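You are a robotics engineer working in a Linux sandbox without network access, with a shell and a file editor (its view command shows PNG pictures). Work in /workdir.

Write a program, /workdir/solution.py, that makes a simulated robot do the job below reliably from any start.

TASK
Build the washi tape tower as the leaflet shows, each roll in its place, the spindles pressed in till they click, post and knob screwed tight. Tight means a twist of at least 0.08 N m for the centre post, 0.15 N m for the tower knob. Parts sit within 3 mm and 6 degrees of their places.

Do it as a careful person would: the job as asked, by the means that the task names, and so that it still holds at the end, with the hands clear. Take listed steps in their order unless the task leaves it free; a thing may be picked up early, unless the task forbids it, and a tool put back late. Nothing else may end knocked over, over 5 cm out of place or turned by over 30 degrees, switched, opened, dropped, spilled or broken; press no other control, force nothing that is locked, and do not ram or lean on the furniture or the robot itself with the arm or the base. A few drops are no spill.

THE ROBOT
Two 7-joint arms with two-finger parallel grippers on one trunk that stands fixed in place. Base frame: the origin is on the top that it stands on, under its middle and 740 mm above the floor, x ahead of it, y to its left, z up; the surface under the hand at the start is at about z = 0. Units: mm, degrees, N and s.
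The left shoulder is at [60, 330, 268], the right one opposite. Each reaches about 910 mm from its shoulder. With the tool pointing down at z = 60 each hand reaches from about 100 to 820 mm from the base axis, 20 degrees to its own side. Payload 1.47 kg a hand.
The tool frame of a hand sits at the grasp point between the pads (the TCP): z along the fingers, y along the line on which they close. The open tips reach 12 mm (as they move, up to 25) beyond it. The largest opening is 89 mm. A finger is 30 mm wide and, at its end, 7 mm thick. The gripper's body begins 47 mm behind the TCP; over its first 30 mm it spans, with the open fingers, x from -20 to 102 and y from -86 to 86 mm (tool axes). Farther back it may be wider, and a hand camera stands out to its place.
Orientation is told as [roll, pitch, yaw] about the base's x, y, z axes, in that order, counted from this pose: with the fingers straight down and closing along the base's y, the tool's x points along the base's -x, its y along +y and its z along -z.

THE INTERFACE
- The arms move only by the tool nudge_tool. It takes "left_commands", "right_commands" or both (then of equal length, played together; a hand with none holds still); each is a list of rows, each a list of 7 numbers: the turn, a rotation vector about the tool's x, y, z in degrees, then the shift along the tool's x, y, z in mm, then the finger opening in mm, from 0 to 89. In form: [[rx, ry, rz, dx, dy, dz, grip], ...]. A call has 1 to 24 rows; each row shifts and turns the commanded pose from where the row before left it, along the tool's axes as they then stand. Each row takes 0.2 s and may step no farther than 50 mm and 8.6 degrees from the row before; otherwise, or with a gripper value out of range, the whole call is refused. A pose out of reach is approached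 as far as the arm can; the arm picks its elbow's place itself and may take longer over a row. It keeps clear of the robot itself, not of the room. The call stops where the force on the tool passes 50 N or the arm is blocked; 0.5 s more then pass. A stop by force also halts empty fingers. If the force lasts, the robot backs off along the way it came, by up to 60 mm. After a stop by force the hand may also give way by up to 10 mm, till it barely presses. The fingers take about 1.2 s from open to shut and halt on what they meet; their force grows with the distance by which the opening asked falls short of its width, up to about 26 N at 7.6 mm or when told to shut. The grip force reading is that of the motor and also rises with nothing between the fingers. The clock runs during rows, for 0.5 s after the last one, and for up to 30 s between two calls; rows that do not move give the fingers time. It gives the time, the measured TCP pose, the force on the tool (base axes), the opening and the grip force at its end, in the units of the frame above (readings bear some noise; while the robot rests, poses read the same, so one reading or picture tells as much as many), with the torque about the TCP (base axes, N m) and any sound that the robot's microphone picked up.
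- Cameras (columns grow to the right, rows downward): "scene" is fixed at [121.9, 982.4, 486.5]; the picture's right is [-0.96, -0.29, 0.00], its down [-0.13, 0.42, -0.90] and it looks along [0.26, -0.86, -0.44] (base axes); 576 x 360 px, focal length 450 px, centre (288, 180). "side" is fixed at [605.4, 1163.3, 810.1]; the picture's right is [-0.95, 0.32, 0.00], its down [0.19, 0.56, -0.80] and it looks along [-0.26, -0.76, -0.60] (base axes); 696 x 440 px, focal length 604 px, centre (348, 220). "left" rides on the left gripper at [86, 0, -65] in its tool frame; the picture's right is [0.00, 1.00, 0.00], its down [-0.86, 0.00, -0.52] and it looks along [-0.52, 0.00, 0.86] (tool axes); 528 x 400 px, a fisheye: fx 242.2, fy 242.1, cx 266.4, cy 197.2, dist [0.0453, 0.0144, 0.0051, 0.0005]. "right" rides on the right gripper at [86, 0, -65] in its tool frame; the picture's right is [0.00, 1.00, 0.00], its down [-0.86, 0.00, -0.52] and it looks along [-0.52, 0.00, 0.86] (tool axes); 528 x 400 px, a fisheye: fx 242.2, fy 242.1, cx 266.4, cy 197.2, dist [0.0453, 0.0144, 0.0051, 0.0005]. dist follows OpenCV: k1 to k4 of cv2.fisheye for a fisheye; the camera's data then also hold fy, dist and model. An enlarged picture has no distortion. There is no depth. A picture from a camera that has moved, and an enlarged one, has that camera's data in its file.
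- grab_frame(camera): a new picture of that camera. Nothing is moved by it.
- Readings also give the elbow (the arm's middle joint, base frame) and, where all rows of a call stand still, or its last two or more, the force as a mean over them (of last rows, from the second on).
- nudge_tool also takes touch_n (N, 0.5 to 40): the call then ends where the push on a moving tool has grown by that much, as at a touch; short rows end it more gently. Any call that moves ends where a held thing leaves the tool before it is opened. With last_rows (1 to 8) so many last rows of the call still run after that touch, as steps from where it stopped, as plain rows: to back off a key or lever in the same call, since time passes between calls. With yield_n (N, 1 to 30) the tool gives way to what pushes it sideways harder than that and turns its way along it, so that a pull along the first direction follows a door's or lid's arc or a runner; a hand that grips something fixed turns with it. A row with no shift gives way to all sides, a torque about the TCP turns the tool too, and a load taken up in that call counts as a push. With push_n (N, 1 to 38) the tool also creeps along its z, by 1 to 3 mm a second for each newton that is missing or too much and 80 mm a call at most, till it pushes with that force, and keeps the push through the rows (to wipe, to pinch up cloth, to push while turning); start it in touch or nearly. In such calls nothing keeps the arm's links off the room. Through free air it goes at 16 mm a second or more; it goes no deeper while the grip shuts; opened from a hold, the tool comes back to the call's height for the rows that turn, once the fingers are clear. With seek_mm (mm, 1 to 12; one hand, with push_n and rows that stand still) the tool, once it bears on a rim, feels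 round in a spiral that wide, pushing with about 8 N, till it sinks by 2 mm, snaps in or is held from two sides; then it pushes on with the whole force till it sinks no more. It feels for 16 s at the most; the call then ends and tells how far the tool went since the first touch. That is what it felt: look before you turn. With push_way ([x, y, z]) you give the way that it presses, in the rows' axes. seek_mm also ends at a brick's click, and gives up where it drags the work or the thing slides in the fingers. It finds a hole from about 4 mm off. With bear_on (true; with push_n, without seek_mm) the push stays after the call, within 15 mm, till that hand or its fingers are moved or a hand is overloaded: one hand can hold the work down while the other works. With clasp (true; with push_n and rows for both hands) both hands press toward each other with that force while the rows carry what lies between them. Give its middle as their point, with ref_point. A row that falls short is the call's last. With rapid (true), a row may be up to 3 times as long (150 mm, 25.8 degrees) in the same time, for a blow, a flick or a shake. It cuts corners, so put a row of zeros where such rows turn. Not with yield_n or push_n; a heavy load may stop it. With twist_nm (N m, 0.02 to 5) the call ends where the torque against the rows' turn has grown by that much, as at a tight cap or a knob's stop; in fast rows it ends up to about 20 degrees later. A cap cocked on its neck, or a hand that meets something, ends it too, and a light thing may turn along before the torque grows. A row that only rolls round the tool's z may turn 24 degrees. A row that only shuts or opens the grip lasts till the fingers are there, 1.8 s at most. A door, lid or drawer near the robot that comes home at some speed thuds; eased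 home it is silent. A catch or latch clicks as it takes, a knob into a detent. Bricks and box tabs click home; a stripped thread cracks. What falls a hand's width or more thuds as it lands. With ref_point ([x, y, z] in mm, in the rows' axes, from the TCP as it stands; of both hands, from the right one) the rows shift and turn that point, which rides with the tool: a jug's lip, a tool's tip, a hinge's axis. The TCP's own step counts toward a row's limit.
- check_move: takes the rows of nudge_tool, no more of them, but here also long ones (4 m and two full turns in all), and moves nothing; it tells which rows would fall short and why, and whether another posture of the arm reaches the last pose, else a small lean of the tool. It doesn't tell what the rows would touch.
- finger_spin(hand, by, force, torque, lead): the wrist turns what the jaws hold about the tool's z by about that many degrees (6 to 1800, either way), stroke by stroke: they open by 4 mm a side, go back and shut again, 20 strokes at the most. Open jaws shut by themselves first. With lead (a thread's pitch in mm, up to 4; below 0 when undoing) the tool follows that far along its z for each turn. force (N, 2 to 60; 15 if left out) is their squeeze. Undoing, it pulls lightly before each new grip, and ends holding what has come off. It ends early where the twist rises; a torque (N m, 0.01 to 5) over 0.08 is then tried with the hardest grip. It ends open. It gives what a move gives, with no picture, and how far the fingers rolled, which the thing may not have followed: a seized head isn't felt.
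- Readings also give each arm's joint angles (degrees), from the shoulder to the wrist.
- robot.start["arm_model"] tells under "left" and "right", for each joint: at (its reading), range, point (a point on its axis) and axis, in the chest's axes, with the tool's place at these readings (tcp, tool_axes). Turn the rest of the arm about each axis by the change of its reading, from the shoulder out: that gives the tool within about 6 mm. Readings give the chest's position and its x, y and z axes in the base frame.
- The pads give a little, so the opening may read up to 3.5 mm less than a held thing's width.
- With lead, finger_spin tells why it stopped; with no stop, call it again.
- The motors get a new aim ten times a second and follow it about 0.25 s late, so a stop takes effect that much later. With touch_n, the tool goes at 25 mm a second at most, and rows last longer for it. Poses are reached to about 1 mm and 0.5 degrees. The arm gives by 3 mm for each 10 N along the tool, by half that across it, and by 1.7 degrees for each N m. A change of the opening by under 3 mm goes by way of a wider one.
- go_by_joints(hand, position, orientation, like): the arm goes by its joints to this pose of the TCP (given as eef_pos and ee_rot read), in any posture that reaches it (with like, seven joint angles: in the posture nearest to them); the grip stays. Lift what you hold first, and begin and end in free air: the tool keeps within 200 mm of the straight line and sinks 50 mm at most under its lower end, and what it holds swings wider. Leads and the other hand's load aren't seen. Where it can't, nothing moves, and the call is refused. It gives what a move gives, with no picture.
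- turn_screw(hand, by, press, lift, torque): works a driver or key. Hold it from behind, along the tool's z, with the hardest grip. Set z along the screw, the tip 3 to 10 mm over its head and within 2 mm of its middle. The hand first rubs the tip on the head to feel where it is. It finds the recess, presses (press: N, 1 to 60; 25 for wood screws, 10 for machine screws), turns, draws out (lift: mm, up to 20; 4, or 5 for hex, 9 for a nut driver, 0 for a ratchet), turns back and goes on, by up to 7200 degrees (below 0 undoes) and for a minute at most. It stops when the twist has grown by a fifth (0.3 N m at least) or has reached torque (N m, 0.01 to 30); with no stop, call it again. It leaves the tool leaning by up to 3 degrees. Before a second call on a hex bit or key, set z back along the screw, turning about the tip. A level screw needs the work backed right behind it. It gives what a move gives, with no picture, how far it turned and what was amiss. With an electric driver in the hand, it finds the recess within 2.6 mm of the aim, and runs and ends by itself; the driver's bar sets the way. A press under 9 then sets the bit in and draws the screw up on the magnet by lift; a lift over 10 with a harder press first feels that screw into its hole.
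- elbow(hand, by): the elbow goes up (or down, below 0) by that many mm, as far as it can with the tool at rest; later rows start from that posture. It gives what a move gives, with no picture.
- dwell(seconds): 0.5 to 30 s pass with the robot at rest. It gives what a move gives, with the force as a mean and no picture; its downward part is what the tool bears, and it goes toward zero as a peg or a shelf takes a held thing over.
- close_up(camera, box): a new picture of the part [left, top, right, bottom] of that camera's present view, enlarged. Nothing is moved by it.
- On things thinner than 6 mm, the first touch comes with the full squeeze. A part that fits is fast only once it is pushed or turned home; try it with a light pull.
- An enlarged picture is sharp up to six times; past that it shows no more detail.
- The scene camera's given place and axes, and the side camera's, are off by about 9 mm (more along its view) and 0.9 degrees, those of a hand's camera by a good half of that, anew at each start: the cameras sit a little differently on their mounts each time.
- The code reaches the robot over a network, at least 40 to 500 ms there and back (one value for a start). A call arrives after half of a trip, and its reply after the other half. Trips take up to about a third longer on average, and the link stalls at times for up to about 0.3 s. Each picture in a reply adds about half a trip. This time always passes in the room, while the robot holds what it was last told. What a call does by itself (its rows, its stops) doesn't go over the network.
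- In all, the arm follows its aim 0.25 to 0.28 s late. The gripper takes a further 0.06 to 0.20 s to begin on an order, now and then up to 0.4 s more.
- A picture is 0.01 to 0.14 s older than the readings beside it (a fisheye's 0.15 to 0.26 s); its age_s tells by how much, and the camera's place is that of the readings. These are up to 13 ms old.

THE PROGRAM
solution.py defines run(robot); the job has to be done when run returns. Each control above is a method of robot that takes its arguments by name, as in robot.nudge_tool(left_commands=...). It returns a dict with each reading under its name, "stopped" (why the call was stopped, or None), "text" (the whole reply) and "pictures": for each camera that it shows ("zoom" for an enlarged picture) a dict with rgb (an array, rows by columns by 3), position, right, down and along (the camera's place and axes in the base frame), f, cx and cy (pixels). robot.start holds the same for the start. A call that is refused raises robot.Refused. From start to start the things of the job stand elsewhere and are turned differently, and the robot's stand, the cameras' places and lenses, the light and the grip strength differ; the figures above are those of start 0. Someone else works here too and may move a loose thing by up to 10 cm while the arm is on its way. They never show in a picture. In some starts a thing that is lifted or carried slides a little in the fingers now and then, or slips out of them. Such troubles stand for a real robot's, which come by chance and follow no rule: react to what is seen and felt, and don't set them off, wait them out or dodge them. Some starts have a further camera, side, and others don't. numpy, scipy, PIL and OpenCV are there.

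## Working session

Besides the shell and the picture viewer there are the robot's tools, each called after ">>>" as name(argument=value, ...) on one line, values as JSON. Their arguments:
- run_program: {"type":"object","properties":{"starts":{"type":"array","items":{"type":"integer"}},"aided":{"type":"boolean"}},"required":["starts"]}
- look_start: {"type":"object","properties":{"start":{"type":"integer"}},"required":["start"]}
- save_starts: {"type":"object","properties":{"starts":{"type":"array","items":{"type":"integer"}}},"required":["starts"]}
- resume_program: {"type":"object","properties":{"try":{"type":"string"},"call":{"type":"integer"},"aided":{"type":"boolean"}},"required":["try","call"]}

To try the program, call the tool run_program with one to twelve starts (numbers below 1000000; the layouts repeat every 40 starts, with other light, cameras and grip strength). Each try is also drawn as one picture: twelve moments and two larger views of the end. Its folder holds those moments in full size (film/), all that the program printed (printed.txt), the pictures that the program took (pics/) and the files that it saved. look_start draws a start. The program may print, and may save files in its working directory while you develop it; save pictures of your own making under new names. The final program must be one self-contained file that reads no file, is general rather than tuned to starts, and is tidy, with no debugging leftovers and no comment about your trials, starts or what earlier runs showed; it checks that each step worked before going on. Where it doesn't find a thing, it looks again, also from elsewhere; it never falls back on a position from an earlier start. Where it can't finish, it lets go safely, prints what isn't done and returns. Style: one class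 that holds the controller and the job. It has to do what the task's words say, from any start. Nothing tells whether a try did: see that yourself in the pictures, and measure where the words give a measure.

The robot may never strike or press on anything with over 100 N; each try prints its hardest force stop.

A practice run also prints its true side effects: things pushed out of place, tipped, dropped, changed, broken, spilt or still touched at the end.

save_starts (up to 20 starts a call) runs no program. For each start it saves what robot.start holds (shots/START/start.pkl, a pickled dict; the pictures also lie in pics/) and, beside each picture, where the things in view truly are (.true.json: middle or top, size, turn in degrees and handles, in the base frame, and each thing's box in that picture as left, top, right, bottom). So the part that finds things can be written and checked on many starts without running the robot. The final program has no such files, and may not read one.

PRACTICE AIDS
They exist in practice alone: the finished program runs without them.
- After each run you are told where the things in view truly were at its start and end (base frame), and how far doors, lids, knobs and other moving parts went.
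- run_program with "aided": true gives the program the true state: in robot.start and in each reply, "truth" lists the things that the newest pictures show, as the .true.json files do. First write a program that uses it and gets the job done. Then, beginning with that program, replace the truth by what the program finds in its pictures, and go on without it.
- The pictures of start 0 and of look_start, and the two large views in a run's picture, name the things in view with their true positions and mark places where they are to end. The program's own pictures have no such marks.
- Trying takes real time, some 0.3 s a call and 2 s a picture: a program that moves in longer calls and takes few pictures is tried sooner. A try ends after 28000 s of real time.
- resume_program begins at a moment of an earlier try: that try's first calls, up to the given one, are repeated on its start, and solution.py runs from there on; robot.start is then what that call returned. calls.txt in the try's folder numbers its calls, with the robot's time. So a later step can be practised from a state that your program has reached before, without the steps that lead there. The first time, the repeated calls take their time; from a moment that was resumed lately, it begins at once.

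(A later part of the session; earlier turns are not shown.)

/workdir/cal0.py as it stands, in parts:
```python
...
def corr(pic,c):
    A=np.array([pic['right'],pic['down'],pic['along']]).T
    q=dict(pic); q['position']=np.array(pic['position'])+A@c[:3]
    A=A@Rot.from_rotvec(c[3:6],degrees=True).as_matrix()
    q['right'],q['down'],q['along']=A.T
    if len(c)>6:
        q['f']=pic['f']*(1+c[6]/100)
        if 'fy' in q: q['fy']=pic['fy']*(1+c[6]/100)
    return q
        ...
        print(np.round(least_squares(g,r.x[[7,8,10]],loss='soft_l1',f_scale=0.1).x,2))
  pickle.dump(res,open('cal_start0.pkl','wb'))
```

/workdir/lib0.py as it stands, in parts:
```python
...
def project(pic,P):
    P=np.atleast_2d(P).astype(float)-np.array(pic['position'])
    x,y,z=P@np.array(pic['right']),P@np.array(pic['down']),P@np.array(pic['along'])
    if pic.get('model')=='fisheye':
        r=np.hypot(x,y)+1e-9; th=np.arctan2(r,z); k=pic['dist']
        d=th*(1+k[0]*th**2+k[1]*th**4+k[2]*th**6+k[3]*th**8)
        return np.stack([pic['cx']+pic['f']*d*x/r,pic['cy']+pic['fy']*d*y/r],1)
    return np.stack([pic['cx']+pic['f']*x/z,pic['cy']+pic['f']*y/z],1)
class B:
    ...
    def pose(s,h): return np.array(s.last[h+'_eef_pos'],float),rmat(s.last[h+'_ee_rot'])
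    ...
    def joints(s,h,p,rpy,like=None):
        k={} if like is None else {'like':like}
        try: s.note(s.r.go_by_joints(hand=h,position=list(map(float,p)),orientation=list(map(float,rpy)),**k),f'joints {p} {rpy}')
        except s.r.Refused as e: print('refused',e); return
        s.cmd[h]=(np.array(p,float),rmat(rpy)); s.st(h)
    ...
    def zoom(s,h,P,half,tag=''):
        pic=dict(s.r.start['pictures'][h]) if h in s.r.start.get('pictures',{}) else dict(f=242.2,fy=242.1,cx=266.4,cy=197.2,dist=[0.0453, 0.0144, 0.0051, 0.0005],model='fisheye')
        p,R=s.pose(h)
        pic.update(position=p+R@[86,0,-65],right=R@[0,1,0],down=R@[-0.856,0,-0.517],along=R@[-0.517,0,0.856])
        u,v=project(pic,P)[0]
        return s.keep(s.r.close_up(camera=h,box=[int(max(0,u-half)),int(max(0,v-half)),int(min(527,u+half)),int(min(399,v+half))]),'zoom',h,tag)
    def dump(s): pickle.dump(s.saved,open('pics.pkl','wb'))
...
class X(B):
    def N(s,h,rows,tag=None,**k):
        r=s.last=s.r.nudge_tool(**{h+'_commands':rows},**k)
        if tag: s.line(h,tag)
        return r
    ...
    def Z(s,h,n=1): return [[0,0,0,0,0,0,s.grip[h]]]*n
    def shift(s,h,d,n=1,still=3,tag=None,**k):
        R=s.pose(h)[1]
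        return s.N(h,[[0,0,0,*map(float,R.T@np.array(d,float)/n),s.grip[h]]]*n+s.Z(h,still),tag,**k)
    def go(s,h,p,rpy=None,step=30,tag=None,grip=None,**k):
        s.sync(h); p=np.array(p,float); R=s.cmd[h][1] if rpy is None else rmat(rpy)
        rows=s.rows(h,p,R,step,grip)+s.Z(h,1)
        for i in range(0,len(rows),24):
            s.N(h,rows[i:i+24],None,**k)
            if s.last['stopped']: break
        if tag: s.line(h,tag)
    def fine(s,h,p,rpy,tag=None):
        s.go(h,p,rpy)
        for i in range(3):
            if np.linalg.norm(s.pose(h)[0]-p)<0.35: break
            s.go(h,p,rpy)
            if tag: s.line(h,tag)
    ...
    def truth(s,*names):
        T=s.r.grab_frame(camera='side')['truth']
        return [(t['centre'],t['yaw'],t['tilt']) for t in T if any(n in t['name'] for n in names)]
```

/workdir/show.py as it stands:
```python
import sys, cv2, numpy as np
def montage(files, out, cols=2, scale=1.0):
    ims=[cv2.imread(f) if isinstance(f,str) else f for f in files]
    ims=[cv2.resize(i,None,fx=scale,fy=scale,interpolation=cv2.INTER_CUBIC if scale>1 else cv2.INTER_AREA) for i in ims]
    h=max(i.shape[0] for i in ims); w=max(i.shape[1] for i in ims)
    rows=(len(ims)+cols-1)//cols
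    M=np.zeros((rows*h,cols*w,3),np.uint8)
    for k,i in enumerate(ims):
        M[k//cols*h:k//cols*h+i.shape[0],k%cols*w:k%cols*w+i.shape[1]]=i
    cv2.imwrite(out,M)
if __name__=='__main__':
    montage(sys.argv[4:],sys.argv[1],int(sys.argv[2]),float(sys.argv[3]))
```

```bash
cd /workdir; d=$(ls -d runs/* | tail -1); cat > meas3.py <<E
from cal0 import *
from show import montage
cal=pickle.load(open('cal_start0.pkl','rb'))
pics=pickle.load(open('$d/pics.pkl','rb'))
ims=[]
for p in pics:
    if p['tag']!='grip': continue
    q=corr(p,cal['left']); c,R=p['other']; s=2.4
    a=np.arange(int(250*s))/s-125; z=210-np.arange(int(250*s))/s
    Zz,A=np.meshgrid(z,a,indexing='ij')
    P=np.stack([c[0]-A,c[1]+0*A,c[2]+Zz],-1).reshape(-1,3)
    uv=project(q,P).reshape(*A.shape,2).astype(np.float32)
    im=cv2.remap(p['rgb'],uv[...,0],uv[...,1],cv2.INTER_LINEAR)[...,::-1].copy()
    im=(255*(im/255.)**.5).astype(np.uint8)
    for zz in range(-40,210,20):
        y=int((210-zz)*s); cv2.putText(im,str(zz),(2,y+4),0,.4,(0,0,255))
        for aa in range(-120,125,20): cv2.circle(im,(int((aa+125)*s),y),2 if aa==0 or zz==0 else 1,(0,0,255),-1)
    ims.append(im); print(q['position'])
montage(ims,'v/a.png',3,1)
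montage([p['rgb'][::-1,::-1,::-1] for p in pics if p['tag']=='leaf'],'v/b.png',3,1.2)
E
python3 meas3.py
```

```text
[386.04621066 257.43371005 297.33862145]
[386.04578297 257.43371005 297.33862145]
[386.04578297 257.43371005 297.33862145]
[386.04578297 257.43443416 297.33862145]
[386.04578297 257.43371005 297.33862145]
[386.04621066 257.43298595 297.33862145]
```

View /workdir/v/a.png

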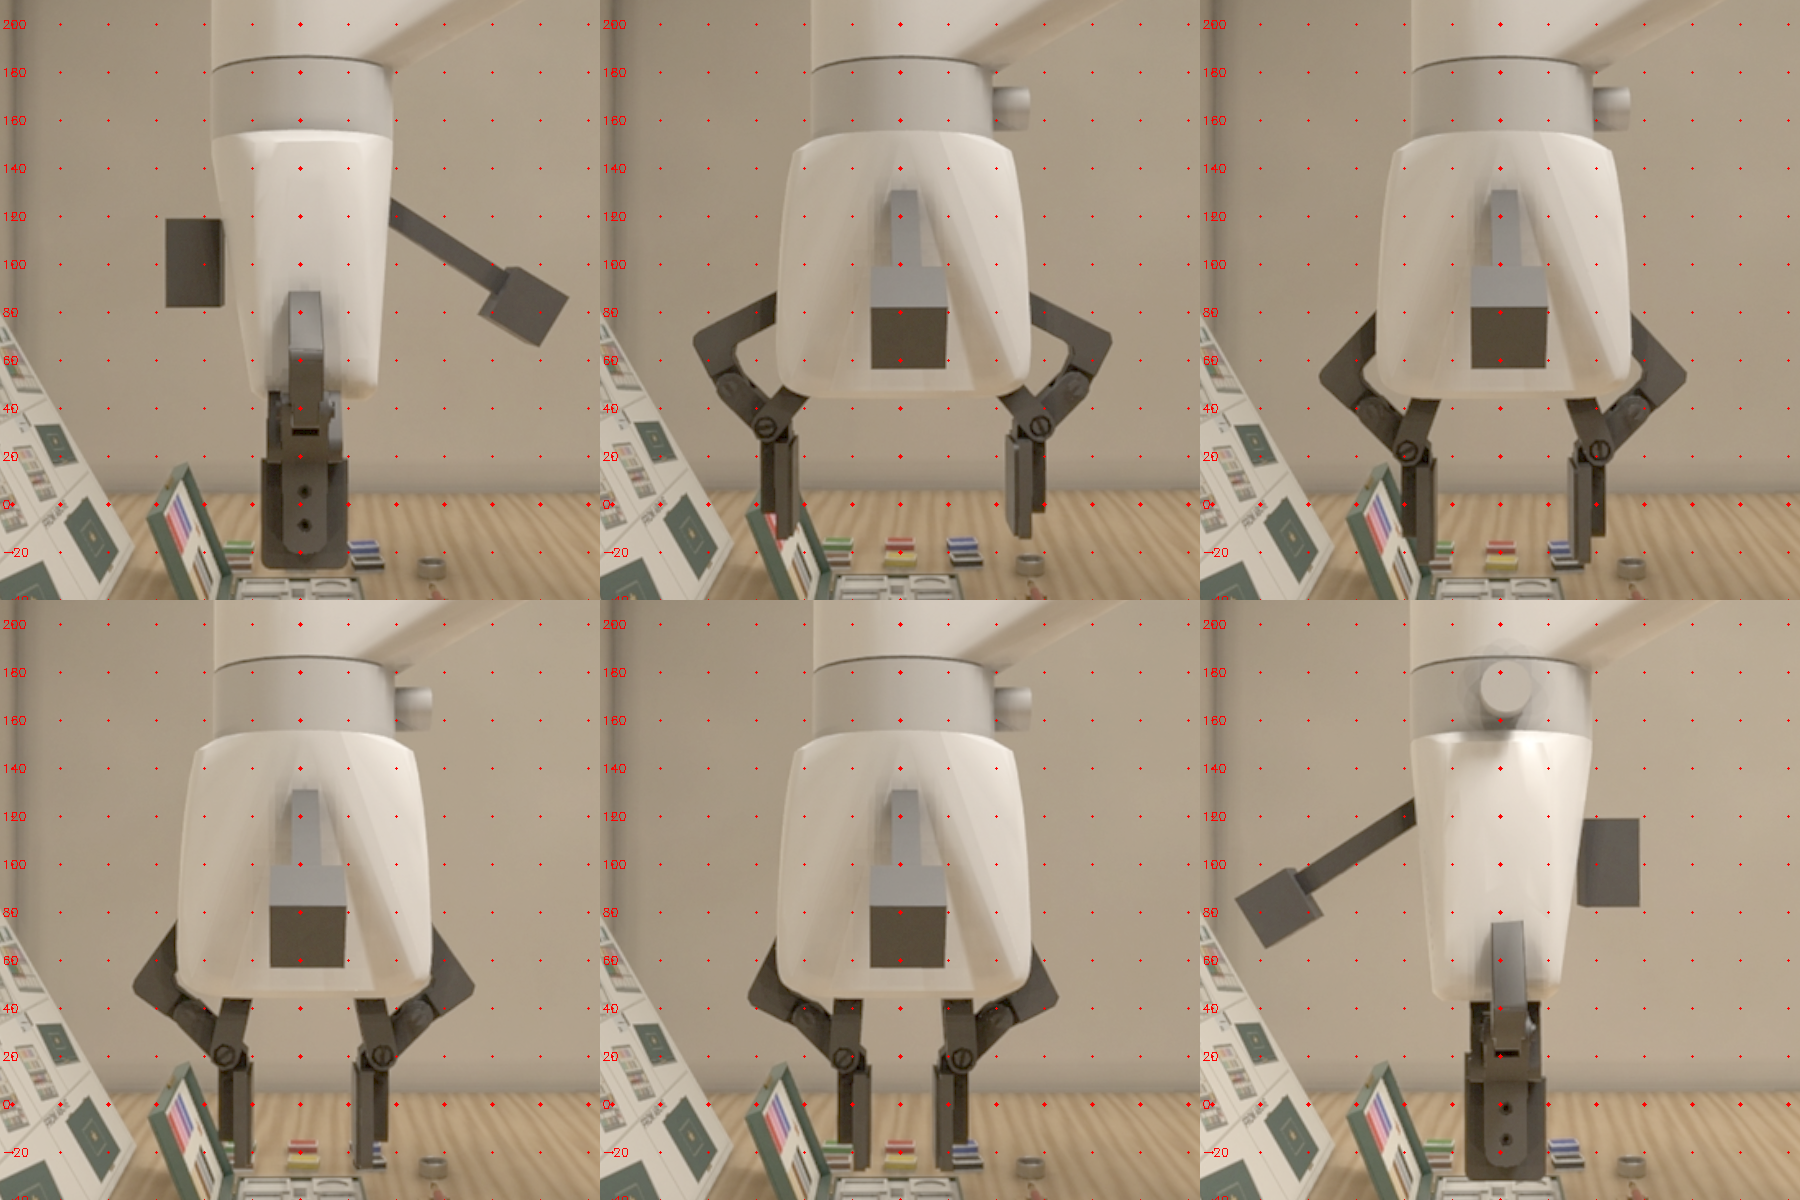

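View /workdir/v/b.png

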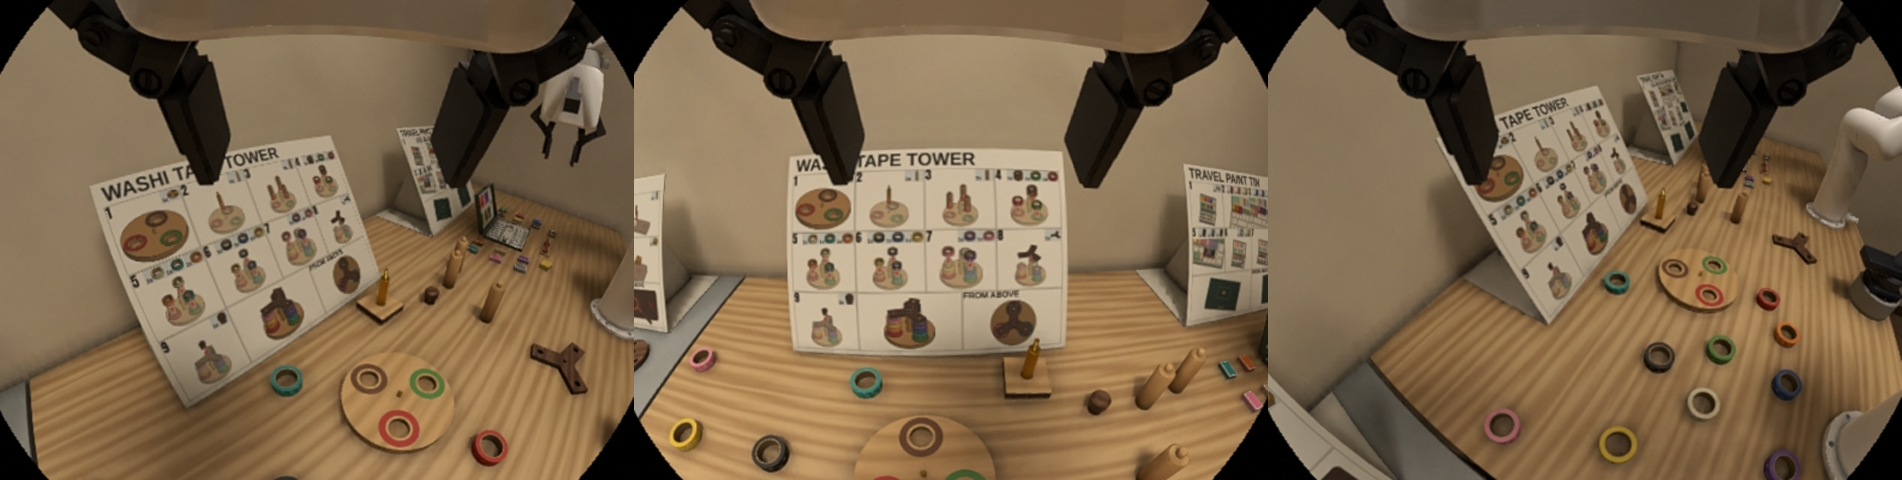

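```bash
cd /workdir; cat > meas4.py <<'E'
from cal0 import *
cal=pickle.load(open('cal_start0.pkl','rb'))
V=[corr(p,cal['left']) for p in pickle.load(open('runs/010_start0/pics.pkl','rb')) if p['tag']=='leaf']
def ray(p,u,v):
    x,y=(u-p['cx'])/p['f'],(v-p['cy'])/p['fy']; d=np.hypot(x,y); th=d;k=p['dist']
    for i in range(20): th=d/(1+k[0]*th**2+k[1]*th**4+k[2]*th**6+k[3]*th**8)
    return np.sin(th)*(x*p['right']+y*p['down'])/d+np.cos(th)*p['along']
def tri(pts):
    A=np.zeros((3,3));b=np.zeros(3)
    for i,(u,v) in pts.items():
        p=V[i]; d=ray(p,527-(u-634*i)/1.2,399-v/1.2); M=np.eye(3)-np.outer(d,d); A+=M; b+=M@p['position']
    return np.linalg.solve(A,b).round()
print(tri({0:(90,185),1:(790,155)}),tri({0:(330,136),1:(1063,152),2:(1598,87)}),tri({0:(187,405),1:(793,351),2:(1548,323)}),tri({1:(1066,352),2:(1648,205)}))
print('table corner',tri({0:(27,381),1:(745,278),2:(1370,358)}))
E
python3 meas4.py
cp lib0.py solution.py; cat >> solution.py <<'E'
def run(robot):
    b=X(robot); h='right'
    b.joints('left',[300,450,300],[0,0,90])
    C=np.array([368.22,117.09,0]); S=[C+46*np.array([np.cos(a),np.sin(a),0]) for a in np.radians(124.76+120*np.arange(3))]
    print(S)
    for k,src in enumerate(([328,-129.9],[438,-246])):
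        b.go(h,[*src,170],[0,0,0],grip=46); b.fine(h,[*src,70],[0,0,0]); b.grip[h]=0; b.N(h,b.Z(h,1),'grasp')
        b.go(h,[*src,190]); b.zoom(h,[*src,160],110)
        off=np.array([0,0,0]) if k==0 else np.array([1.5,0,0])
        b.go(h,S[k]+[0,0,190]); b.go(h,S[k]+[0,0,95]); b.fine(h,S[k]+off+[0,0,90],[0,0,0],'fine'); b.zoom(h,S[k]+[0,0,20],60)
        b.shift(h,[0,0,-20],n=10,still=0,touch_n=3,tag='touch')
        for i in range(9):
            F=np.array(b.last.get(h+'_mean force',b.last[h+'_force']))
            b.shift(h,[F[0]*.15,F[1]*.15,-1.5],still=3,tag='push')
        print(b.truth('base','spindle'))
        b.go(h,b.pose(h)[0]+[0,0,4],tag='relax')
        b.grip[h]=46; b.N(h,b.Z(h,1),'open'); b.go(h,S[k]+[0,0,190],[0,0,0])
        b.zoom(h,C+[0,0,50],100)
    b.dump()
E
```

```text
[693. 323. 266.] [690. -96. 263.] [543. 323.   5.] [ 543. -104.  -13.]
table corner [741. 538.  -3.]
```

>>> run_program(starts=[0], aided=true)

```text
start 0: the program ran to its end; ended at 104 s after 59 calls; force stops 0; side effects: none; picture: runs/011_start0/film.png
truly, at the start (base frame, mm): tape tower base middle [368.0, 117.0, 13.0], turned -85.0 degrees; three-armed plate middle [178.0, -109.0, 5.0], turned -83.0 degrees; maple washi roll middle [236.0, 106.0, 8.0], turned -20.0 degrees; striped washi roll middle [197.0, 172.0, 8.0], turned -91.0 degrees; daisy washi roll middle [376.0, 431.0, 8.0], turned 7.0 degrees; spotted washi roll middle [502.0, 482.0, 8.0], turned -114.0 degrees; fern washi roll middle [300.0, 246.0, 8.0], turned 179.0 degrees; striped washi roll middle [493.0, 197.0, 8.0], turned 85.0 degrees; starry washi roll middle [191.0, 263.0, 8.0], turned -119.0 degrees; spotted washi roll middle [180.0, 381.0, 8.0], turned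 82.0 degrees; maple washi roll middle [100.0, 455.0, 15.0], turned -4.0 degrees; fern washi roll middle [302.0, 339.0, 8.0], turned 175.0 degrees; starry washi roll middle [379.0, 298.0, 8.0], turned -84.0 degrees; centre post middle [493.0, -18.0, 46.0], turned -97.0 degrees; tape spindle middle [328.0, -130.0, 41.0], turned 93.0 degrees; tape spindle middle [438.0, -246.0, 41.0], turned -15.0 degrees
truly, at the end (base frame, mm): tape tower base middle [367.0, 118.0, 13.0], turned -84.0 degrees; three-armed plate middle [178.0, -109.0, 5.0], turned -83.0 degrees; maple washi roll middle [236.0, 106.0, 8.0], turned -20.0 degrees; striped washi roll middle [197.0, 172.0, 8.0], turned -91.0 degrees; daisy washi roll middle [376.0, 431.0, 8.0], turned 7.0 degrees; spotted washi roll middle [502.0, 482.0, 8.0], turned -114.0 degrees; fern washi roll middle [300.0, 246.0, 8.0], turned 179.0 degrees; striped washi roll middle [493.0, 197.0, 8.0], turned 85.0 degrees; starry washi roll middle [191.0, 263.0, 8.0], turned -119.0 degrees; spotted washi roll middle [180.0, 381.0, 8.0], turned 82.0 degrees; maple washi roll middle [100.0, 455.0, 15.0], turned -4.0 degrees; fern washi roll middle [302.0, 339.0, 8.0], turned 175.0 degrees; starry washi roll middle [379.0, 298.0, 8.0], turned -84.0 degrees; centre post middle [493.0, -18.0, 46.0], turned -97.0 degrees; tape spindle middle [341.0, 155.0, 48.0], turned 93.0 degrees; tape spindle middle [331.0, -342.0, 13.0], turned -86.0 degrees
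g 26.1 
push [341.5, 155.3, 77.3] [0.3, 0.2, 0.1] F [-0.4, -0.52, 1.56] M [-0.02, 0.0, -0.02] g 26.1 
push [341.1, 155.4, 76.3] [0.2, 0.1, 0.0] F [-0.94, -1.3, 3.29] M [-0.09, -0.03, -0.04] g 26.1 ['heard: snap']
push [341.1, 155.5, 76.3] [0.2, 0.1, 0.0] F [-1.38, -2.22, 6.47] M [-0.13, 0.0, -0.02] g 26.1 
push [341.2, 155.6, 76.3] [0.1, 0.1, 0.0] F [-2.1, -3.37, 8.39] M [-0.16, 0.02, -0.02] g 26.1 
push [341.1, 155.5, 76.3] [0.2, 0.1, 0.0] F [-1.39, -2.12, 10.13] M [-0.19, 0.05, 0.0] g 26.1 
[([367.0, 118.0, 13.0], -85.0, 0), ([341.0, 155.0, 48.0], 92.0, 0), ([438.0, -246.0, 41.0], -15.0, 0)]
relax [341.1, 155.4, 76.3] [0.3, 0.1, 0.0] F [1.6, 1.2, 2.8] M [-0.08, 0.01, -0.06] g 26.1 
open [340.6, 154.1, 74.5] [0.3, 0.1, 0.0] F [0.15, 0.47, 0.77] M [-0.01, -0.03, 0.0] g 45.5 
grasp [438.3, -246.3, 70.5] [0.1, 0.1, 0.0] F [-0.05, -0.16, -0.08] M [-0.02, 0.0, -0.02] g 25.5 
fine [350.1, 75.8, 90.8] [0.2, 0.1, 0.0] F [0.4, -0.7, -0.1] M [0.01, 0.03, 0.01] g 25.5 
fine [350.4, 75.7, 89.9] [0.2, 0.1, 0.0] F [0.2, -0.8, -0.7] M [-0.05, -0.02, 0.03] g 25.5 
fine [350.5, 74.8, 89.8] [-0.1, -0.5, 0.0] F [-0.2, -0.2, -0.8] M [-0.01, 0.0, 0.0] g 25.5 
touch [350.6, 74.9, 85.3] [-0.2, -0.5, 0.0] F [0.6, 0.1, -0.4] M [0.04, -0.01, 0.06] g 25.5 ['stopped in row 4 (right hand): the force on the tool changed by as much as was asked; the ']
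push [350.6, 75.0, 85.3] [-0.2, -0.5, 0.0] F [-0.28, -0.57, 2.6] M [-0.05, 0.01, 0.0] g 25.5 
push [350.8, 75.4, 85.2] [-0.3, -0.5, 0.0] F [-1.57, -1.8, 6.3] M [-0.09, 0.05, -0.03] g 25.5 
push [350.4, 75.5, 85.1] [-0.2, -0.7, 0.0] F [-0.98, -2.16, 7.43] M [-0.13, 0.05, -0.02] g 25.5 
push [350.5, 75.6, 85.1] [-0.1, -0.7, 0.0] F [-1.87, -1.9, 11.33] M [-0.15, 0.06, -0.01] g 25.5 
push [350.4, 75.7, 85.0] [0.0, -0.9, 0.0] F [-0.88, -2.34, 12.7] M [-0.13, -0.05, -0.07] g 25.5 
push [350.5, 75.7, 85.0] [0.1, -0.9, 0.0] F [-2.46, -2.32, 15.92] M [-0.13, -0.01, -0.02] g 25.5 
push [350.7, 76.0, 85.0] [0.1, -0.9, 0.0] F [-2.6, -2.83, 17.79] M [-0.17, 0.1, -0.02] g 25.5 
push [350.6, 76.0, 84.9] [0.3, -1.0, 0.0] F [-2.64, -2.57, 20.17] M [-0.13, 0.01, -0.04] g 25.5 
push [350.1, 76.3, 84.3] [0.4, -1.1, 0.0] F [-2.29, -2.13, 20.75] M [-0.14, 0.01, -0.03] g 25.5 
[([367.0, 118.0, 13.0], -84.0, 0), ([341.0, 155.0, 48.0], 93.0, 0), ([351.0, 76.0, 56.0], -14.0, 2)]
relax [350.2, 76.3, 84.2] [0.5, -1.1, 0.0] F [-0.6, -0.6, 14.7] M [-0.01, -0.07, -0.04] g 25.5 
open [349.8, 75.8, 84.3] [0.4, -1.1, 0.1] F [0.0, 0.09, 0.16] M [0.02, 0.01, 0.01] g 45.7
```

```bash
cd /workdir; d=$(ls -d runs/* | tail -1); head -n 22 $d/printed.txt; python3 show.py v/a.png 3 0.8 $d/pics/*zoom.png
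```

```text
joints [300, 450, 300] [0, 0, 90] | ['time: 2.1'] None
    left [300.3, 449.8, 300.0] [0.0, -0.1, 90.0] F [-0.4, 0.2, 0.0] M [-0.01, 0.01, 0.02] gap 88.8 0.0 J [20.7, -51.9, -30.7, 139.2, -23.8, 88.6, -88.8]
[array([341.99355272, 154.88118234,   0.        ]), array([348.60509969,  75.48163923,   0.        ]), array([414.06134759, 120.90717843,   0.        ])]
grasp [328.0, -129.7, 70.3] [0.0, -0.5, 0.1] F [0.08, -0.17, 0.01] M [0.0, -0.02, -0.02] g 26.1 
fine [342.0, 155.1, 89.9] [0.3, 0.2, 0.0] F [-0.7, -0.2, 0.0] M [-0.01, -0.01, 0.0] g 26.1 
touch [341.4, 155.3, 83.9] [0.3, 0.2, 0.1] F [-0.2, 0.3, 0.6] M [0.02, 0.02, -0.01] g 26.1 ['stopped in row 6 (right hand): the force on the tool changed by as much as was asked; the ']
push [341.6, 155.2, 81.8] [0.3, 0.2, 0.1] F [-0.08, 0.16, -0.39] M [-0.01, -0.01, -0.02] g 26.1 
push [341.1, 155.3, 80.6] [0.3, 0.2, 0.1] F [-0.14, -0.22, 0.0] M [0.0, -0.01, 0.01] g 26.1 
push [341.7, 155.3, 79.5] [0.3, 0.2, 0.1] F [0.0, 0.06, -0.23] M [0.0, 0.01, 0.01] g 26.1 
push [341.7, 155.3, 78.0] [0.3, 0.2, 0.1] F [0.04, 0.25, -0.15] M [0.03, 0.02, 0.0] g 26.1 
push [341.5, 155.3, 77.3] [0.3, 0.2, 0.1] F [-0.4, -0.52, 1.56] M [-0.02, 0.0, -0.02] g 26.1 
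push [341.1, 155.4, 76.3] [0.2, 0.1, 0.0] F [-0.94, -1.3, 3.29] M [-0.09, -0.03, -0.04] g 26.1 ['heard: snap']
push [341.1, 155.5, 76.3] [0.2, 0.1, 0.0] F [-1.38, -2.22, 6.47] M [-0.13, 0.0, -0.02] g 26.1 
push [341.2, 155.6, 76.3] [0.1, 0.1, 0.0] F [-2.1, -3.37, 8.39] M [-0.16, 0.02, -0.02] g 26.1 
push [341.1, 155.5, 76.3] [0.2, 0.1, 0.0] F [-1.39, -2.12, 10.13] M [-0.19, 0.05, 0.0] g 26.1 
[([367.0, 118.0, 13.0], -85.0, 0), ([341.0, 155.0, 48.0], 92.0, 0), ([438.0, -246.0, 41.0], -15.0, 0)]
relax [341.1, 155.4, 76.3] [0.3, 0.1, 0.0] F [1.6, 1.2, 2.8] M [-0.08, 0.01, -0.06] g 26.1 
open [340.6, 154.1, 74.5] [0.3, 0.1, 0.0] F [0.15, 0.47, 0.77] M [-0.01, -0.03, 0.0] g 45.5 
grasp [438.3, -246.3, 70.5] [0.1, 0.1, 0.0] F [-0.05, -0.16, -0.08] M [-0.02, 0.0, -0.02] g 25.5 
fine [350.1, 75.8, 90.8] [0.2, 0.1, 0.0] F [0.4, -0.7, -0.1] M [0.01, 0.03, 0.01] g 25.5 
fine [350.4, 75.7, 89.9] [0.2, 0.1, 0.0] F [0.2, -0.8, -0.7] M [-0.05, -0.02, 0.03] g 25.5 
fine [350.5, 74.8, 89.8] [-0.1, -0.5, 0.0] F [-0.2, -0.2, -0.8] M [-0.01, 0.0, 0.0] g 25.5 
```

View /workdir/v/a.png

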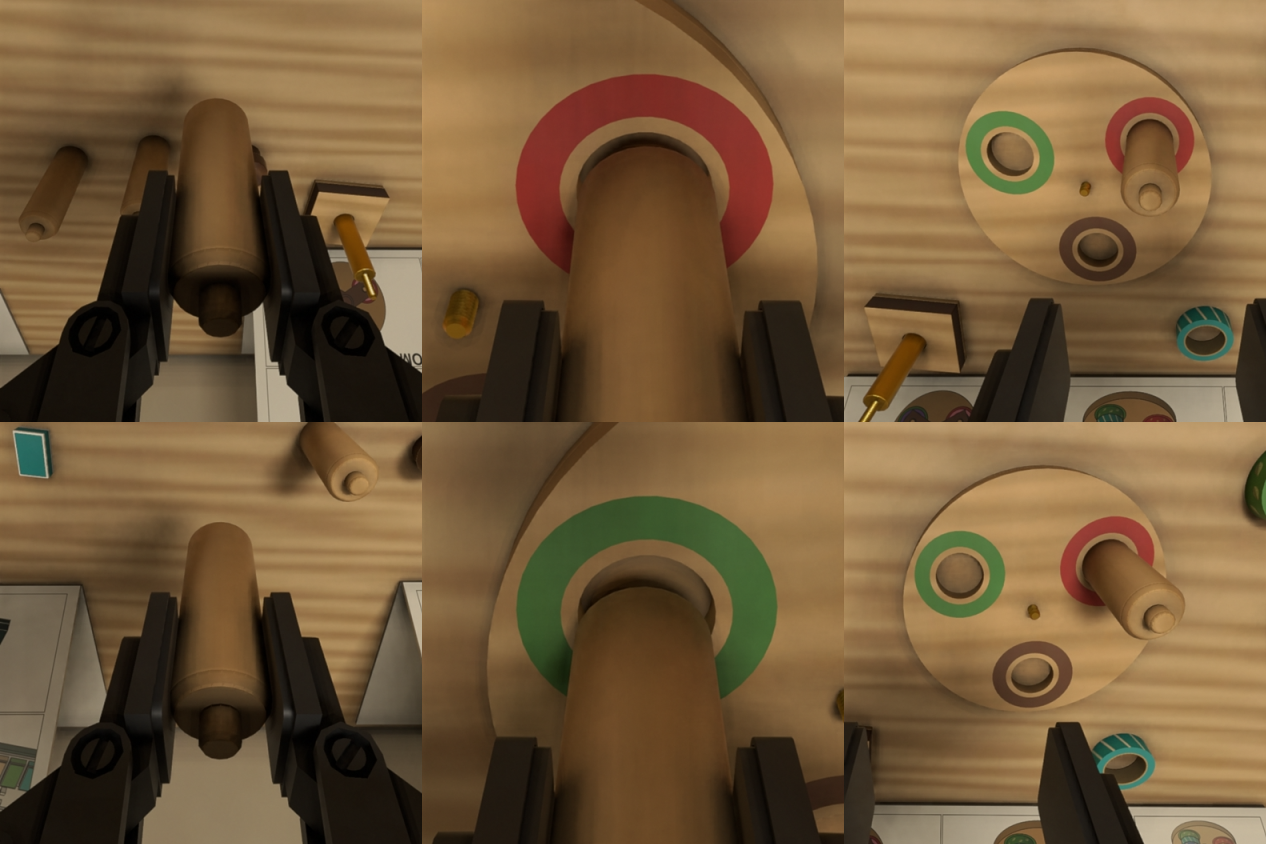

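```bash
cd /workdir; mkdir -p parts; cat > parts/10_head.py <<'E'
"""Builds the washi tape tower of the leaflet.

The hand cameras are calibrated on the coloured rings of the base. Every part is then found
by matching its outline to the pictures, measured again in the fingers, and set in by touch.
Lengths are in mm and angles in degrees, in the robot's base frame unless told otherwise.
"""
from types import SimpleNamespace

import cv2
import numpy as np
from scipy.optimize import least_squares, linear_sum_assignment
from scipy.spatial.transform import Rotation

UP = np.array([0.0, 0.0, 1.0])
TOOL_DOWN = np.diag([-1.0, 1.0, -1.0])
CAMERA_AT = np.array([86.0, 0.0, -65.0])
CAMERA_AXES = np.array([[0.0, 1.0, 0.0], [-0.856, 0.0, -0.517], [-0.517, 0.0, 0.856]]).T
OPEN = 89.0
E
cat > parts/20_motion.py <<'E'


class Trouble(Exception):
    """A step did not work out as planned."""


class TowerBuilder:
    """The controller of the two arms and the job that they do."""

    def __init__(self, robot):
        self.robot = robot
        self.state = robot.start
        self.arms = {}
        for hand, side in (("left", 1), ("right", -1)):
            model = robot.start["arm_model"][hand]
            self.arms[hand] = SimpleNamespace(
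                model=model, side=side, shoulder=np.array([*model["point"][0][:2], 0.0]),
                aim=self.pose(hand), grip=OPEN, lens=None, mount=np.zeros(6), calibrated=False)
        self.chest = np.array(robot.start["chest position"], float)
        self.heard = ""
        self.boards = [(520.0, -1000.0, 1500.0)]

    # ------------------------------------------------------------------ geometry

    @staticmethod
    def turn(vector):
        """The rotation matrix of a rotation vector."""
        return cv2.Rodrigues(np.radians(np.asarray(vector, float)))[0]

    @staticmethod
    def turn_vector(matrix):
        return Rotation.from_matrix(matrix).as_rotvec(degrees=True)

    @staticmethod
    def ray(angle):
        """Level unit vectors for headings."""
        angle = np.radians(angle)
        return np.stack([np.cos(angle), np.sin(angle), np.zeros_like(angle)], -1)

    @staticmethod
    def heading(vector):
        return np.degrees(np.arctan2(vector[1], vector[0]))

    @staticmethod
    def wrap(angle):
        return (angle + 180.0) % 360.0 - 180.0

    @staticmethod
    def flat(vector):
        """The level length of vectors."""
        return np.linalg.norm(np.asarray(vector)[..., :2], axis=-1)

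    @staticmethod
    def at_height(point, z):
        return np.array([point[0], point[1], z], float)

    def tool(self, heading, lean=0.0):
        """Tool axes with the camera's side towards heading; the wrist leans over to that side."""
        return self.turn(UP * (heading + 180.0)) @ TOOL_DOWN @ self.turn([0.0, -lean, 0.0])

    # ------------------------------------------------------------------ arm model

    def forward(self, hand, joints):
        """The tool's pose and the joints' axes and points at these joint angles."""
        model = self.arms[hand].model
        rot, shift, axes, points = np.eye(3), self.chest, [], []
        for axis, point, angle in zip(model["axis"], model["point"], joints - model["at"]):
            axes.append(rot @ axis)
            points.append(rot @ point + shift)
            step = self.turn(np.array(axis) * angle)
            shift, rot = shift + rot @ (point - step @ point), rot @ step
        return (rot @ model["tcp"] + shift, rot @ np.array(model["tool_axes"]).T,
                np.array(axes), np.array(points))

    def posture(self, hand, pos, rot):
        """Joint angles with the elbow upright for a tool pose, or None if it is out of reach."""
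        arm = self.arms[hand]
        low, high = np.array(arm.model["range"]).T + np.array([[4.0], [-4.0]])
        azimuth, roll, _ = self.wrist_angles(hand, pos, rot)
        joints = np.array([-arm.side * azimuth, 0.0, 0.0, 130.0, 0.0, 50.0, -arm.side * roll])
        for _ in range(25):
            now, now_rot, axes, points = self.forward(hand, joints)
            error = np.r_[pos - now, 3.5 * self.turn_vector(rot @ now_rot.T)]
            if np.linalg.norm(error) < 1.0:
                return joints
            jacobian = np.vstack([np.cross(axes, now - points).T, 200.0 * axes.T])
            jacobian[:, 2] = 0.0
            step = jacobian.T @ np.linalg.solve(jacobian @ jacobian.T + 50.0 * np.eye(6), error)
            joints = np.clip(joints + np.clip(np.degrees(step), -25.0, 25.0), low, high)
        return None

    def wrist_angles(self, hand, pos, rot):
        """The arm's azimuth, and the tool's roll and swing from the vertical relative to it."""
        azimuth = self.heading(pos - 150.0 * rot[:, 2] - self.arms[hand].shoulder)
        swing = np.cross(-UP, rot[:, 2])
        angle = np.degrees(np.arctan2(np.linalg.norm(swing), -rot[2, 2]))
        swing *= angle / max(np.linalg.norm(swing), 1e-9)
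        roll = self.wrap(self.heading(self.turn(-swing) @ rot[:, 0]) - azimuth)
        return azimuth, roll, swing

    # ------------------------------------------------------------------ motion

    def pose(self, hand):
        rot = Rotation.from_euler("xyz", self.state[hand + "_ee_rot"], degrees=True).as_matrix()
        return np.array(self.state[hand + "_eef_pos"], float), rot @ TOOL_DOWN

    def force(self, hand):
        return np.array(self.state.get(hand + "_mean force", self.state[hand + "_force"]), float)

    def gap(self, hand):
        return self.state[hand + "_finger_gap"]

    def note(self, reply):
        self.state = reply
        self.heard += str(reply.get("heard", ""))
        return reply["stopped"]

    def follow(self, hand, poses, step=40.0, spin=20.0, rest=1, **guard):
        """Leads the tool through poses in straight rows. Returns why it stopped early, or None."""
        arm = self.arms[hand]
        rows, ends = [], []
        pos, rot = arm.aim
        for next_pos, next_rot in poses:
            turn = self.turn_vector(rot.T @ next_rot)
            rolls = np.linalg.norm(turn[:2]) < 1e-3 and np.linalg.norm(next_pos - pos) < 1e-3
            count = max(np.linalg.norm(next_pos - pos) / step,
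                        np.linalg.norm(turn) / (spin if rolls else min(spin, 8.4)), 1e-6)
            count = int(np.ceil(count - 1e-9))
            shift = (next_pos - pos) / count
            for _ in range(count):
                rows.append([*(turn / count), *(rot.T @ shift), arm.grip])
                pos, rot = pos + shift, rot @ self.turn(turn / count)
                ends.append((pos, rot))
        rows += [[0.0] * 6 + [arm.grip]] * rest
        ends += [(pos, rot)] * rest
        for first in range(0, len(rows), 24):
            batch = [[float(value) for value in row] for row in rows[first:first + 24]]
            stopped = self.note(self.robot.nudge_tool(**{hand + "_commands": batch}, **guard))
            if stopped:
                now, now_rot = self.pose(hand)
                arm.aim = (now, arm.aim[1] if np.allclose(arm.aim[1], rot) else now_rot)
                return stopped
            arm.aim = ends[first + len(batch) - 1]
        return None

    def shift(self, hand, by, **options):
        pos, rot = self.arms[hand].aim
        return self.follow(hand, [(pos + by, rot)], **options)

    def arrive(self, hand, poses, **options):
        """Follows poses through free air and makes sure that the tool ends at the last one."""
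        pos, rot = poses[-1]
        for _ in range(4):
            stopped = self.follow(hand, poses, **options)
            if stopped:
                raise Trouble(f"the {hand} arm was stopped: {stopped}")
            now, now_rot = self.pose(hand)
            miss, skew = np.linalg.norm(now - pos), np.linalg.norm(self.turn_vector(now_rot.T @ rot))
            if miss < 2.0 and skew < 0.7:
                return
            self.arms[hand].aim, poses = (now, now_rot), [(pos, rot)]
            if miss > 25.0 or skew > 15.0:
                break
        raise Trouble(f"the {hand} arm does not reach {pos.round()}")

    def set_grip(self, hand, opening):
        self.arms[hand].grip = float(opening)
        self.follow(hand, [], rest=2)

    def jump(self, hand, pos, rot):
        """Goes by the joints into the posture with the elbow upright."""
        like = self.posture(hand, pos, rot)
        angles = Rotation.from_matrix(rot @ TOOL_DOWN).as_euler("xyz", degrees=True)
        options = {} if like is None else {"like": like.tolist()}
        try:
            stopped = self.note(self.robot.go_by_joints(
                hand=hand, position=pos.tolist(), orientation=angles.tolist(), **options))
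        except self.robot.Refused:
            return False
        self.arms[hand].aim = self.pose(hand) if stopped else (pos, rot)
        return not stopped

    def route(self, hand, start, goal):
        """Poses from start to goal that keep away from the shoulder and within the wrist's range."""
        shoulder = self.arms[hand].shoulder
        (_, roll0, swing0), (_, roll1, swing1) = (self.wrist_angles(hand, *end) for end in (start, goal))
        radii = [self.flat(end[0] - shoulder) for end in (start, goal)]
        azimuths = [self.heading(end[0] - shoulder) for end in (start, goal)]
        turns = abs(roll1 - roll0) + abs(azimuths[1] - azimuths[0]) + np.linalg.norm(swing1 - swing0)
        count = int(max(np.linalg.norm(goal[0] - start[0]) / 36.0, turns / 7.5)) + 1
        poses = []
        for share in np.arange(1, count) / count:
            pos = start[0] + share * (goal[0] - start[0])
            azimuth = azimuths[0] + share * (azimuths[1] - azimuths[0])
            line = np.interp(share, [0, 1], radii)
            least = min(300.0, line + 400.0 * share * (1 - share))
            across = goal[0] - start[0]
            span = np.cross(self.ray(azimuth), across)[2]
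            if abs(azimuths[1] - azimuths[0]) > 5.0:
                line = np.cross(start[0] - shoulder, across)[2] / span
            pos = self.at_height(shoulder + max(line, least) * self.ray(azimuth), pos[2])
            swing = self.turn(swing0 + share * (swing1 - swing0))
            azimuth = self.heading(pos + 150.0 * swing @ UP - shoulder)
            poses.append((pos, swing @ self.tool(azimuth + roll0 + share * (roll1 - roll0))))
        return poses + [goal]

    def travel(self, hand, pos, rot, height=190.0):
        """Rises, crosses the table in front of the leaflets and comes down at a pose."""
        front = min(board[0] for board in self.boards) - 20.0
        ends = []
        for end_pos, end_rot in (self.arms[hand].aim, (pos, rot)):
            high = self.at_height(end_pos, max(end_pos[2], height))
            ends.append([(high, end_rot), (high - [max(high[0] - front, 0.0), 0.0, 0.0], end_rot)])
        poses = ends[0] + self.route(hand, ends[0][1], ends[1][1]) + [ends[1][0], (pos, rot)]
        self.arrive(hand, poses)
E
cat > /workdir/exp_survey.py <<'E'

    def park(self, hand):
        arm = self.arms[hand]
        azimuth = 50.0 * arm.side
        return arm.shoulder + 320.0 * self.ray(azimuth) + 330.0 * UP, self.tool(azimuth)

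import pickle
sys_path=None
def proj(pic,P):
    P=np.atleast_2d(P).astype(float)-np.array(pic['position'])
    x,y,z=P@np.array(pic['right']),P@np.array(pic['down']),P@np.array(pic['along'])
    r=np.hypot(x,y)+1e-9; th=np.arctan2(r,z); k=pic['dist']
    d=th*(1+k[0]*th**2+k[1]*th**4+k[2]*th**6+k[3]*th**8)
    return np.stack([pic['cx']+pic['f']*d*x/r,pic['cy']+pic['fy']*d*y/r],1)
def run(robot):
    b=TowerBuilder(robot); saved=[]
    C=np.array([t['centre'] for t in robot.start['truth'] if 'base' in t['name']][0]); C[2]=15
    for h in('right','left'):
        p,R=b.pose(h); b.arrive(h,[(b.at_height(p,330),R)])
    print(b.jump('right',*b.park('right')), b.jump('left',np.array([380,330,330.]),b.tool(-90)), b.state['left_joint angles'], b.state['right_joint angles'])
    h='left'; sh=b.arms[h].shoulder
    def keep(r,key,tag):
        pic=dict(r['pictures'][key]); pic.update(tag=tag,tcp=b.pose(h)); saved.append(pic); return pic
    az=b.heading(C-sh)
    for roll,z,lean in((-135,200,0),(-45,260,-25),(45,190,0),(135,280,0)):
        R=b.tool(az+roll,lean); p=b.at_height(C+b.ray(az+roll)*30,z); r=b.flat(p-sh)
        if r<260: p+=b.ray(b.heading(p-sh))*(260-r)
        b.travel(h,p,R); pic=keep(robot.grab_frame(camera=h),h,'calfish')
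        uv=proj(pic,C+80*b.ray(np.arange(0,360,30.))); lo=np.maximum(uv.min(0),0); hi=np.minimum(uv.max(0),[527,399])
        keep(robot.close_up(camera=h,box=[int(v) for v in (*lo,*hi)]),'zoom','cal')
    for head,ys in((90,(-130,150,430)),(-90,(250,-20,-290))):
        for dy in ys:
            p=np.array([340,max(C[1]+dy-86*np.sign(head),-230),300.])
            b.travel(h,p,b.tool(head)); keep(robot.grab_frame(camera=h),h,'survey'); 
    print(b.state['left_joint angles'],b.state['time'])
    pickle.dump(saved,open('pics.pkl','wb'))
E
cat parts/10_head.py parts/20_motion.py exp_survey.py > solution.py; python3 - <<'E'
import pickle,types,numpy as np,time
import solution as S
r=types.SimpleNamespace(start=pickle.load(open('shots/0/start.pkl','rb')))
b=S.TowerBuilder(r)
np.set_printoptions(precision=1,suppress=True)
print(b.tool(0,30)[:,2],b.tool(0)[:,0])
t=time.time()
for h in('left','right'):
  for hd,l in((0,0),(90,0),(-120,20),(0,30)): print(b.posture(h,np.array([400,100,60.]),b.tool(hd,l)))
print(time.time()-t)
for p,R in b.route('left',(np.array([100,520,190.]),b.tool(70,20)),(np.array([300,-100,190.]),b.tool(150))): print(p,b.wrist_angles('left',p,R)[:2],end=';')
E
```

```text
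[-0.5  0.  -0.9] [ 1. -0.  0.]
[ 34.1   6.3   0.  141.1   0.1  32.6  34. ]
None
[ 41.7   9.5   0.  136.5 -29.9  42.4 -54.5]
[ 27.1  23.6   0.  115.   14.1  69.2  18.8]
[ 51.7  27.4   0.  109.5   0.   43.1  51.7]
[ 51.7  27.4   0.  109.5  -0.   43.1 -38.3]
None
[43.4 43.7  0.  82.3 20.6 77.6 34.7]
0.08494067192077637
[115.6 533.5 190. ] (np.float64(73.8166697253998), np.float64(-9.900354829747869));[132.7 545.3 190. ] (np.float64(71.09749904170023), np.float64(-13.382036293493627));[151.3 555.3 190. ] (np.float64(68.28171478718919), np.float64(-16.863717757239357));[171.1 563.4 190. ] (np.float64(65.38478381284116), np.float64(-20.345399220985144));[191.8 569.5 190. ] (np.float64(62.418568868416294), np.float64(-23.827080684730845));[213.4 573.5 190. ] (np.float64(59.39232785730731), np.float64(-27.308762148476603));[234.7 573.9 190. ] (np.float64(56.32311390980973), np.float64(-30.79044361222236));[248.8 563.1 190. ] (np.float64(53.285495371924846), np.float64(-34.27212507596812));[262.2 551.6 190. ] (np.float64(50.2209698698962), np.float64(-37.75380653971385));[275.  539.2 190. ] (np.float64(47.12855942763725), np.float64(-41.23548800345958));[287.  526.2 190. ] (np.float64(44.00737364754407), np.float64(-44.71716946720534));[298.2 512.4 190. ] (np.float64(40.85662138776037), np.float64(-48.198850930951096));[308.5 498.  190. ] (np.float64(37.67562338873542), np.float64(-51.680532394696854));[318. 483. 190.] (np.float64(34.46382571735984), np.float64(-55.162213858442584));[326.6 467.5 190. ] (np.float64(31.220813848490636), np.float64(-58.64389532218833));[334.3 451.5 190. ] (np.float64(27.94632714985755), np.float64(-62.125576785934086));[341.  435.1 190. ] (np.float64(24.640273478615907), np.float64(-65.60725824967983));[346.7 418.3 190. ] (np.float64(21.30274353831512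), np.float64(-69.08893971342557));[351.4 401.2 190. ] (np.float64(17.93402458671286), np.float64(-72.57062117717135));[355.1 383.8 190. ] (np.float64(14.534613031370796), np.float64(-76.05230264091708));[357.8 366.3 190. ] (np.float64(11.10522540571876), np.float64(-79.53398410466284));[359.4 348.6 190. ] (np.float64(7.64680718817187), np.float64(-83.01566556840856));[360.  330.9 190. ] (np.float64(4.160538916053221), np.float64(-86.49734703215432));[359.5 313.1 190. ] (np.float64(0.6478390594165225), np.float64(-89.97902849590005));[358.  295.5 190. ] (np.float64(-2.8896368384582747), np.float64(-93.46070995964584));[355.4 277.9 190. ] (np.float64(-6.450001174280923), np.float64(-96.94239142339158));[351.8 260.5 190. ] (np.float64(-10.03114376717488), np.float64(-100.42407288713734));[347.2 243.4 190. ] (np.float64(-13.63074599043505), np.float64(-103.90575435088307));[341.6 226.6 190. ] (np.float64(-17.246299571259613), np.float64(-107.38743581462883));[335.  210.1 190. ] (np.float64(-20.87512989672616), np.float64(-110.86911727837459));[327.4 194.1 190. ] (np.float64(-24.51442347485829), np.float64(-114.35079874212033));[318.9 178.5 190. ] (np.float64(-28.161259012955508), np.float64(-117.83248020586608));[309.5 163.5 190. ] (np.float64(-31.81264140423524), np.float64(-121.3141616696118));[299.2 149.  190. ] (np.float64(-35.46553777085434), np.float64(-124.79584313335756));[288.1 135.2 190. ] (np.float64(-39.11691460760581), np.float64(-128.2775245971033));[276.2 122.  190. ] (np.float64(-42.76377501434031), np.float64(-131.75920606084907));[263.5 109.6 190. ] (np.float64(-46.40319500104635), np.float64(-135.24088752459477));[250.2  98.  190. ] (np.float64(-50.03235789787854), np.float64(-138.72256898834053));[242.5  78.4 190. ] (np.float64(-53.66281218749292), np.float64(-142.20425045208628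));[264.7   9.3 190. ] (np.float64(-57.29050561527898), np.float64(-145.68593191583204));[ 300. -100.  190.] (np.float64(-60.832386620422206), np.float64(-149.1676133795778));
```

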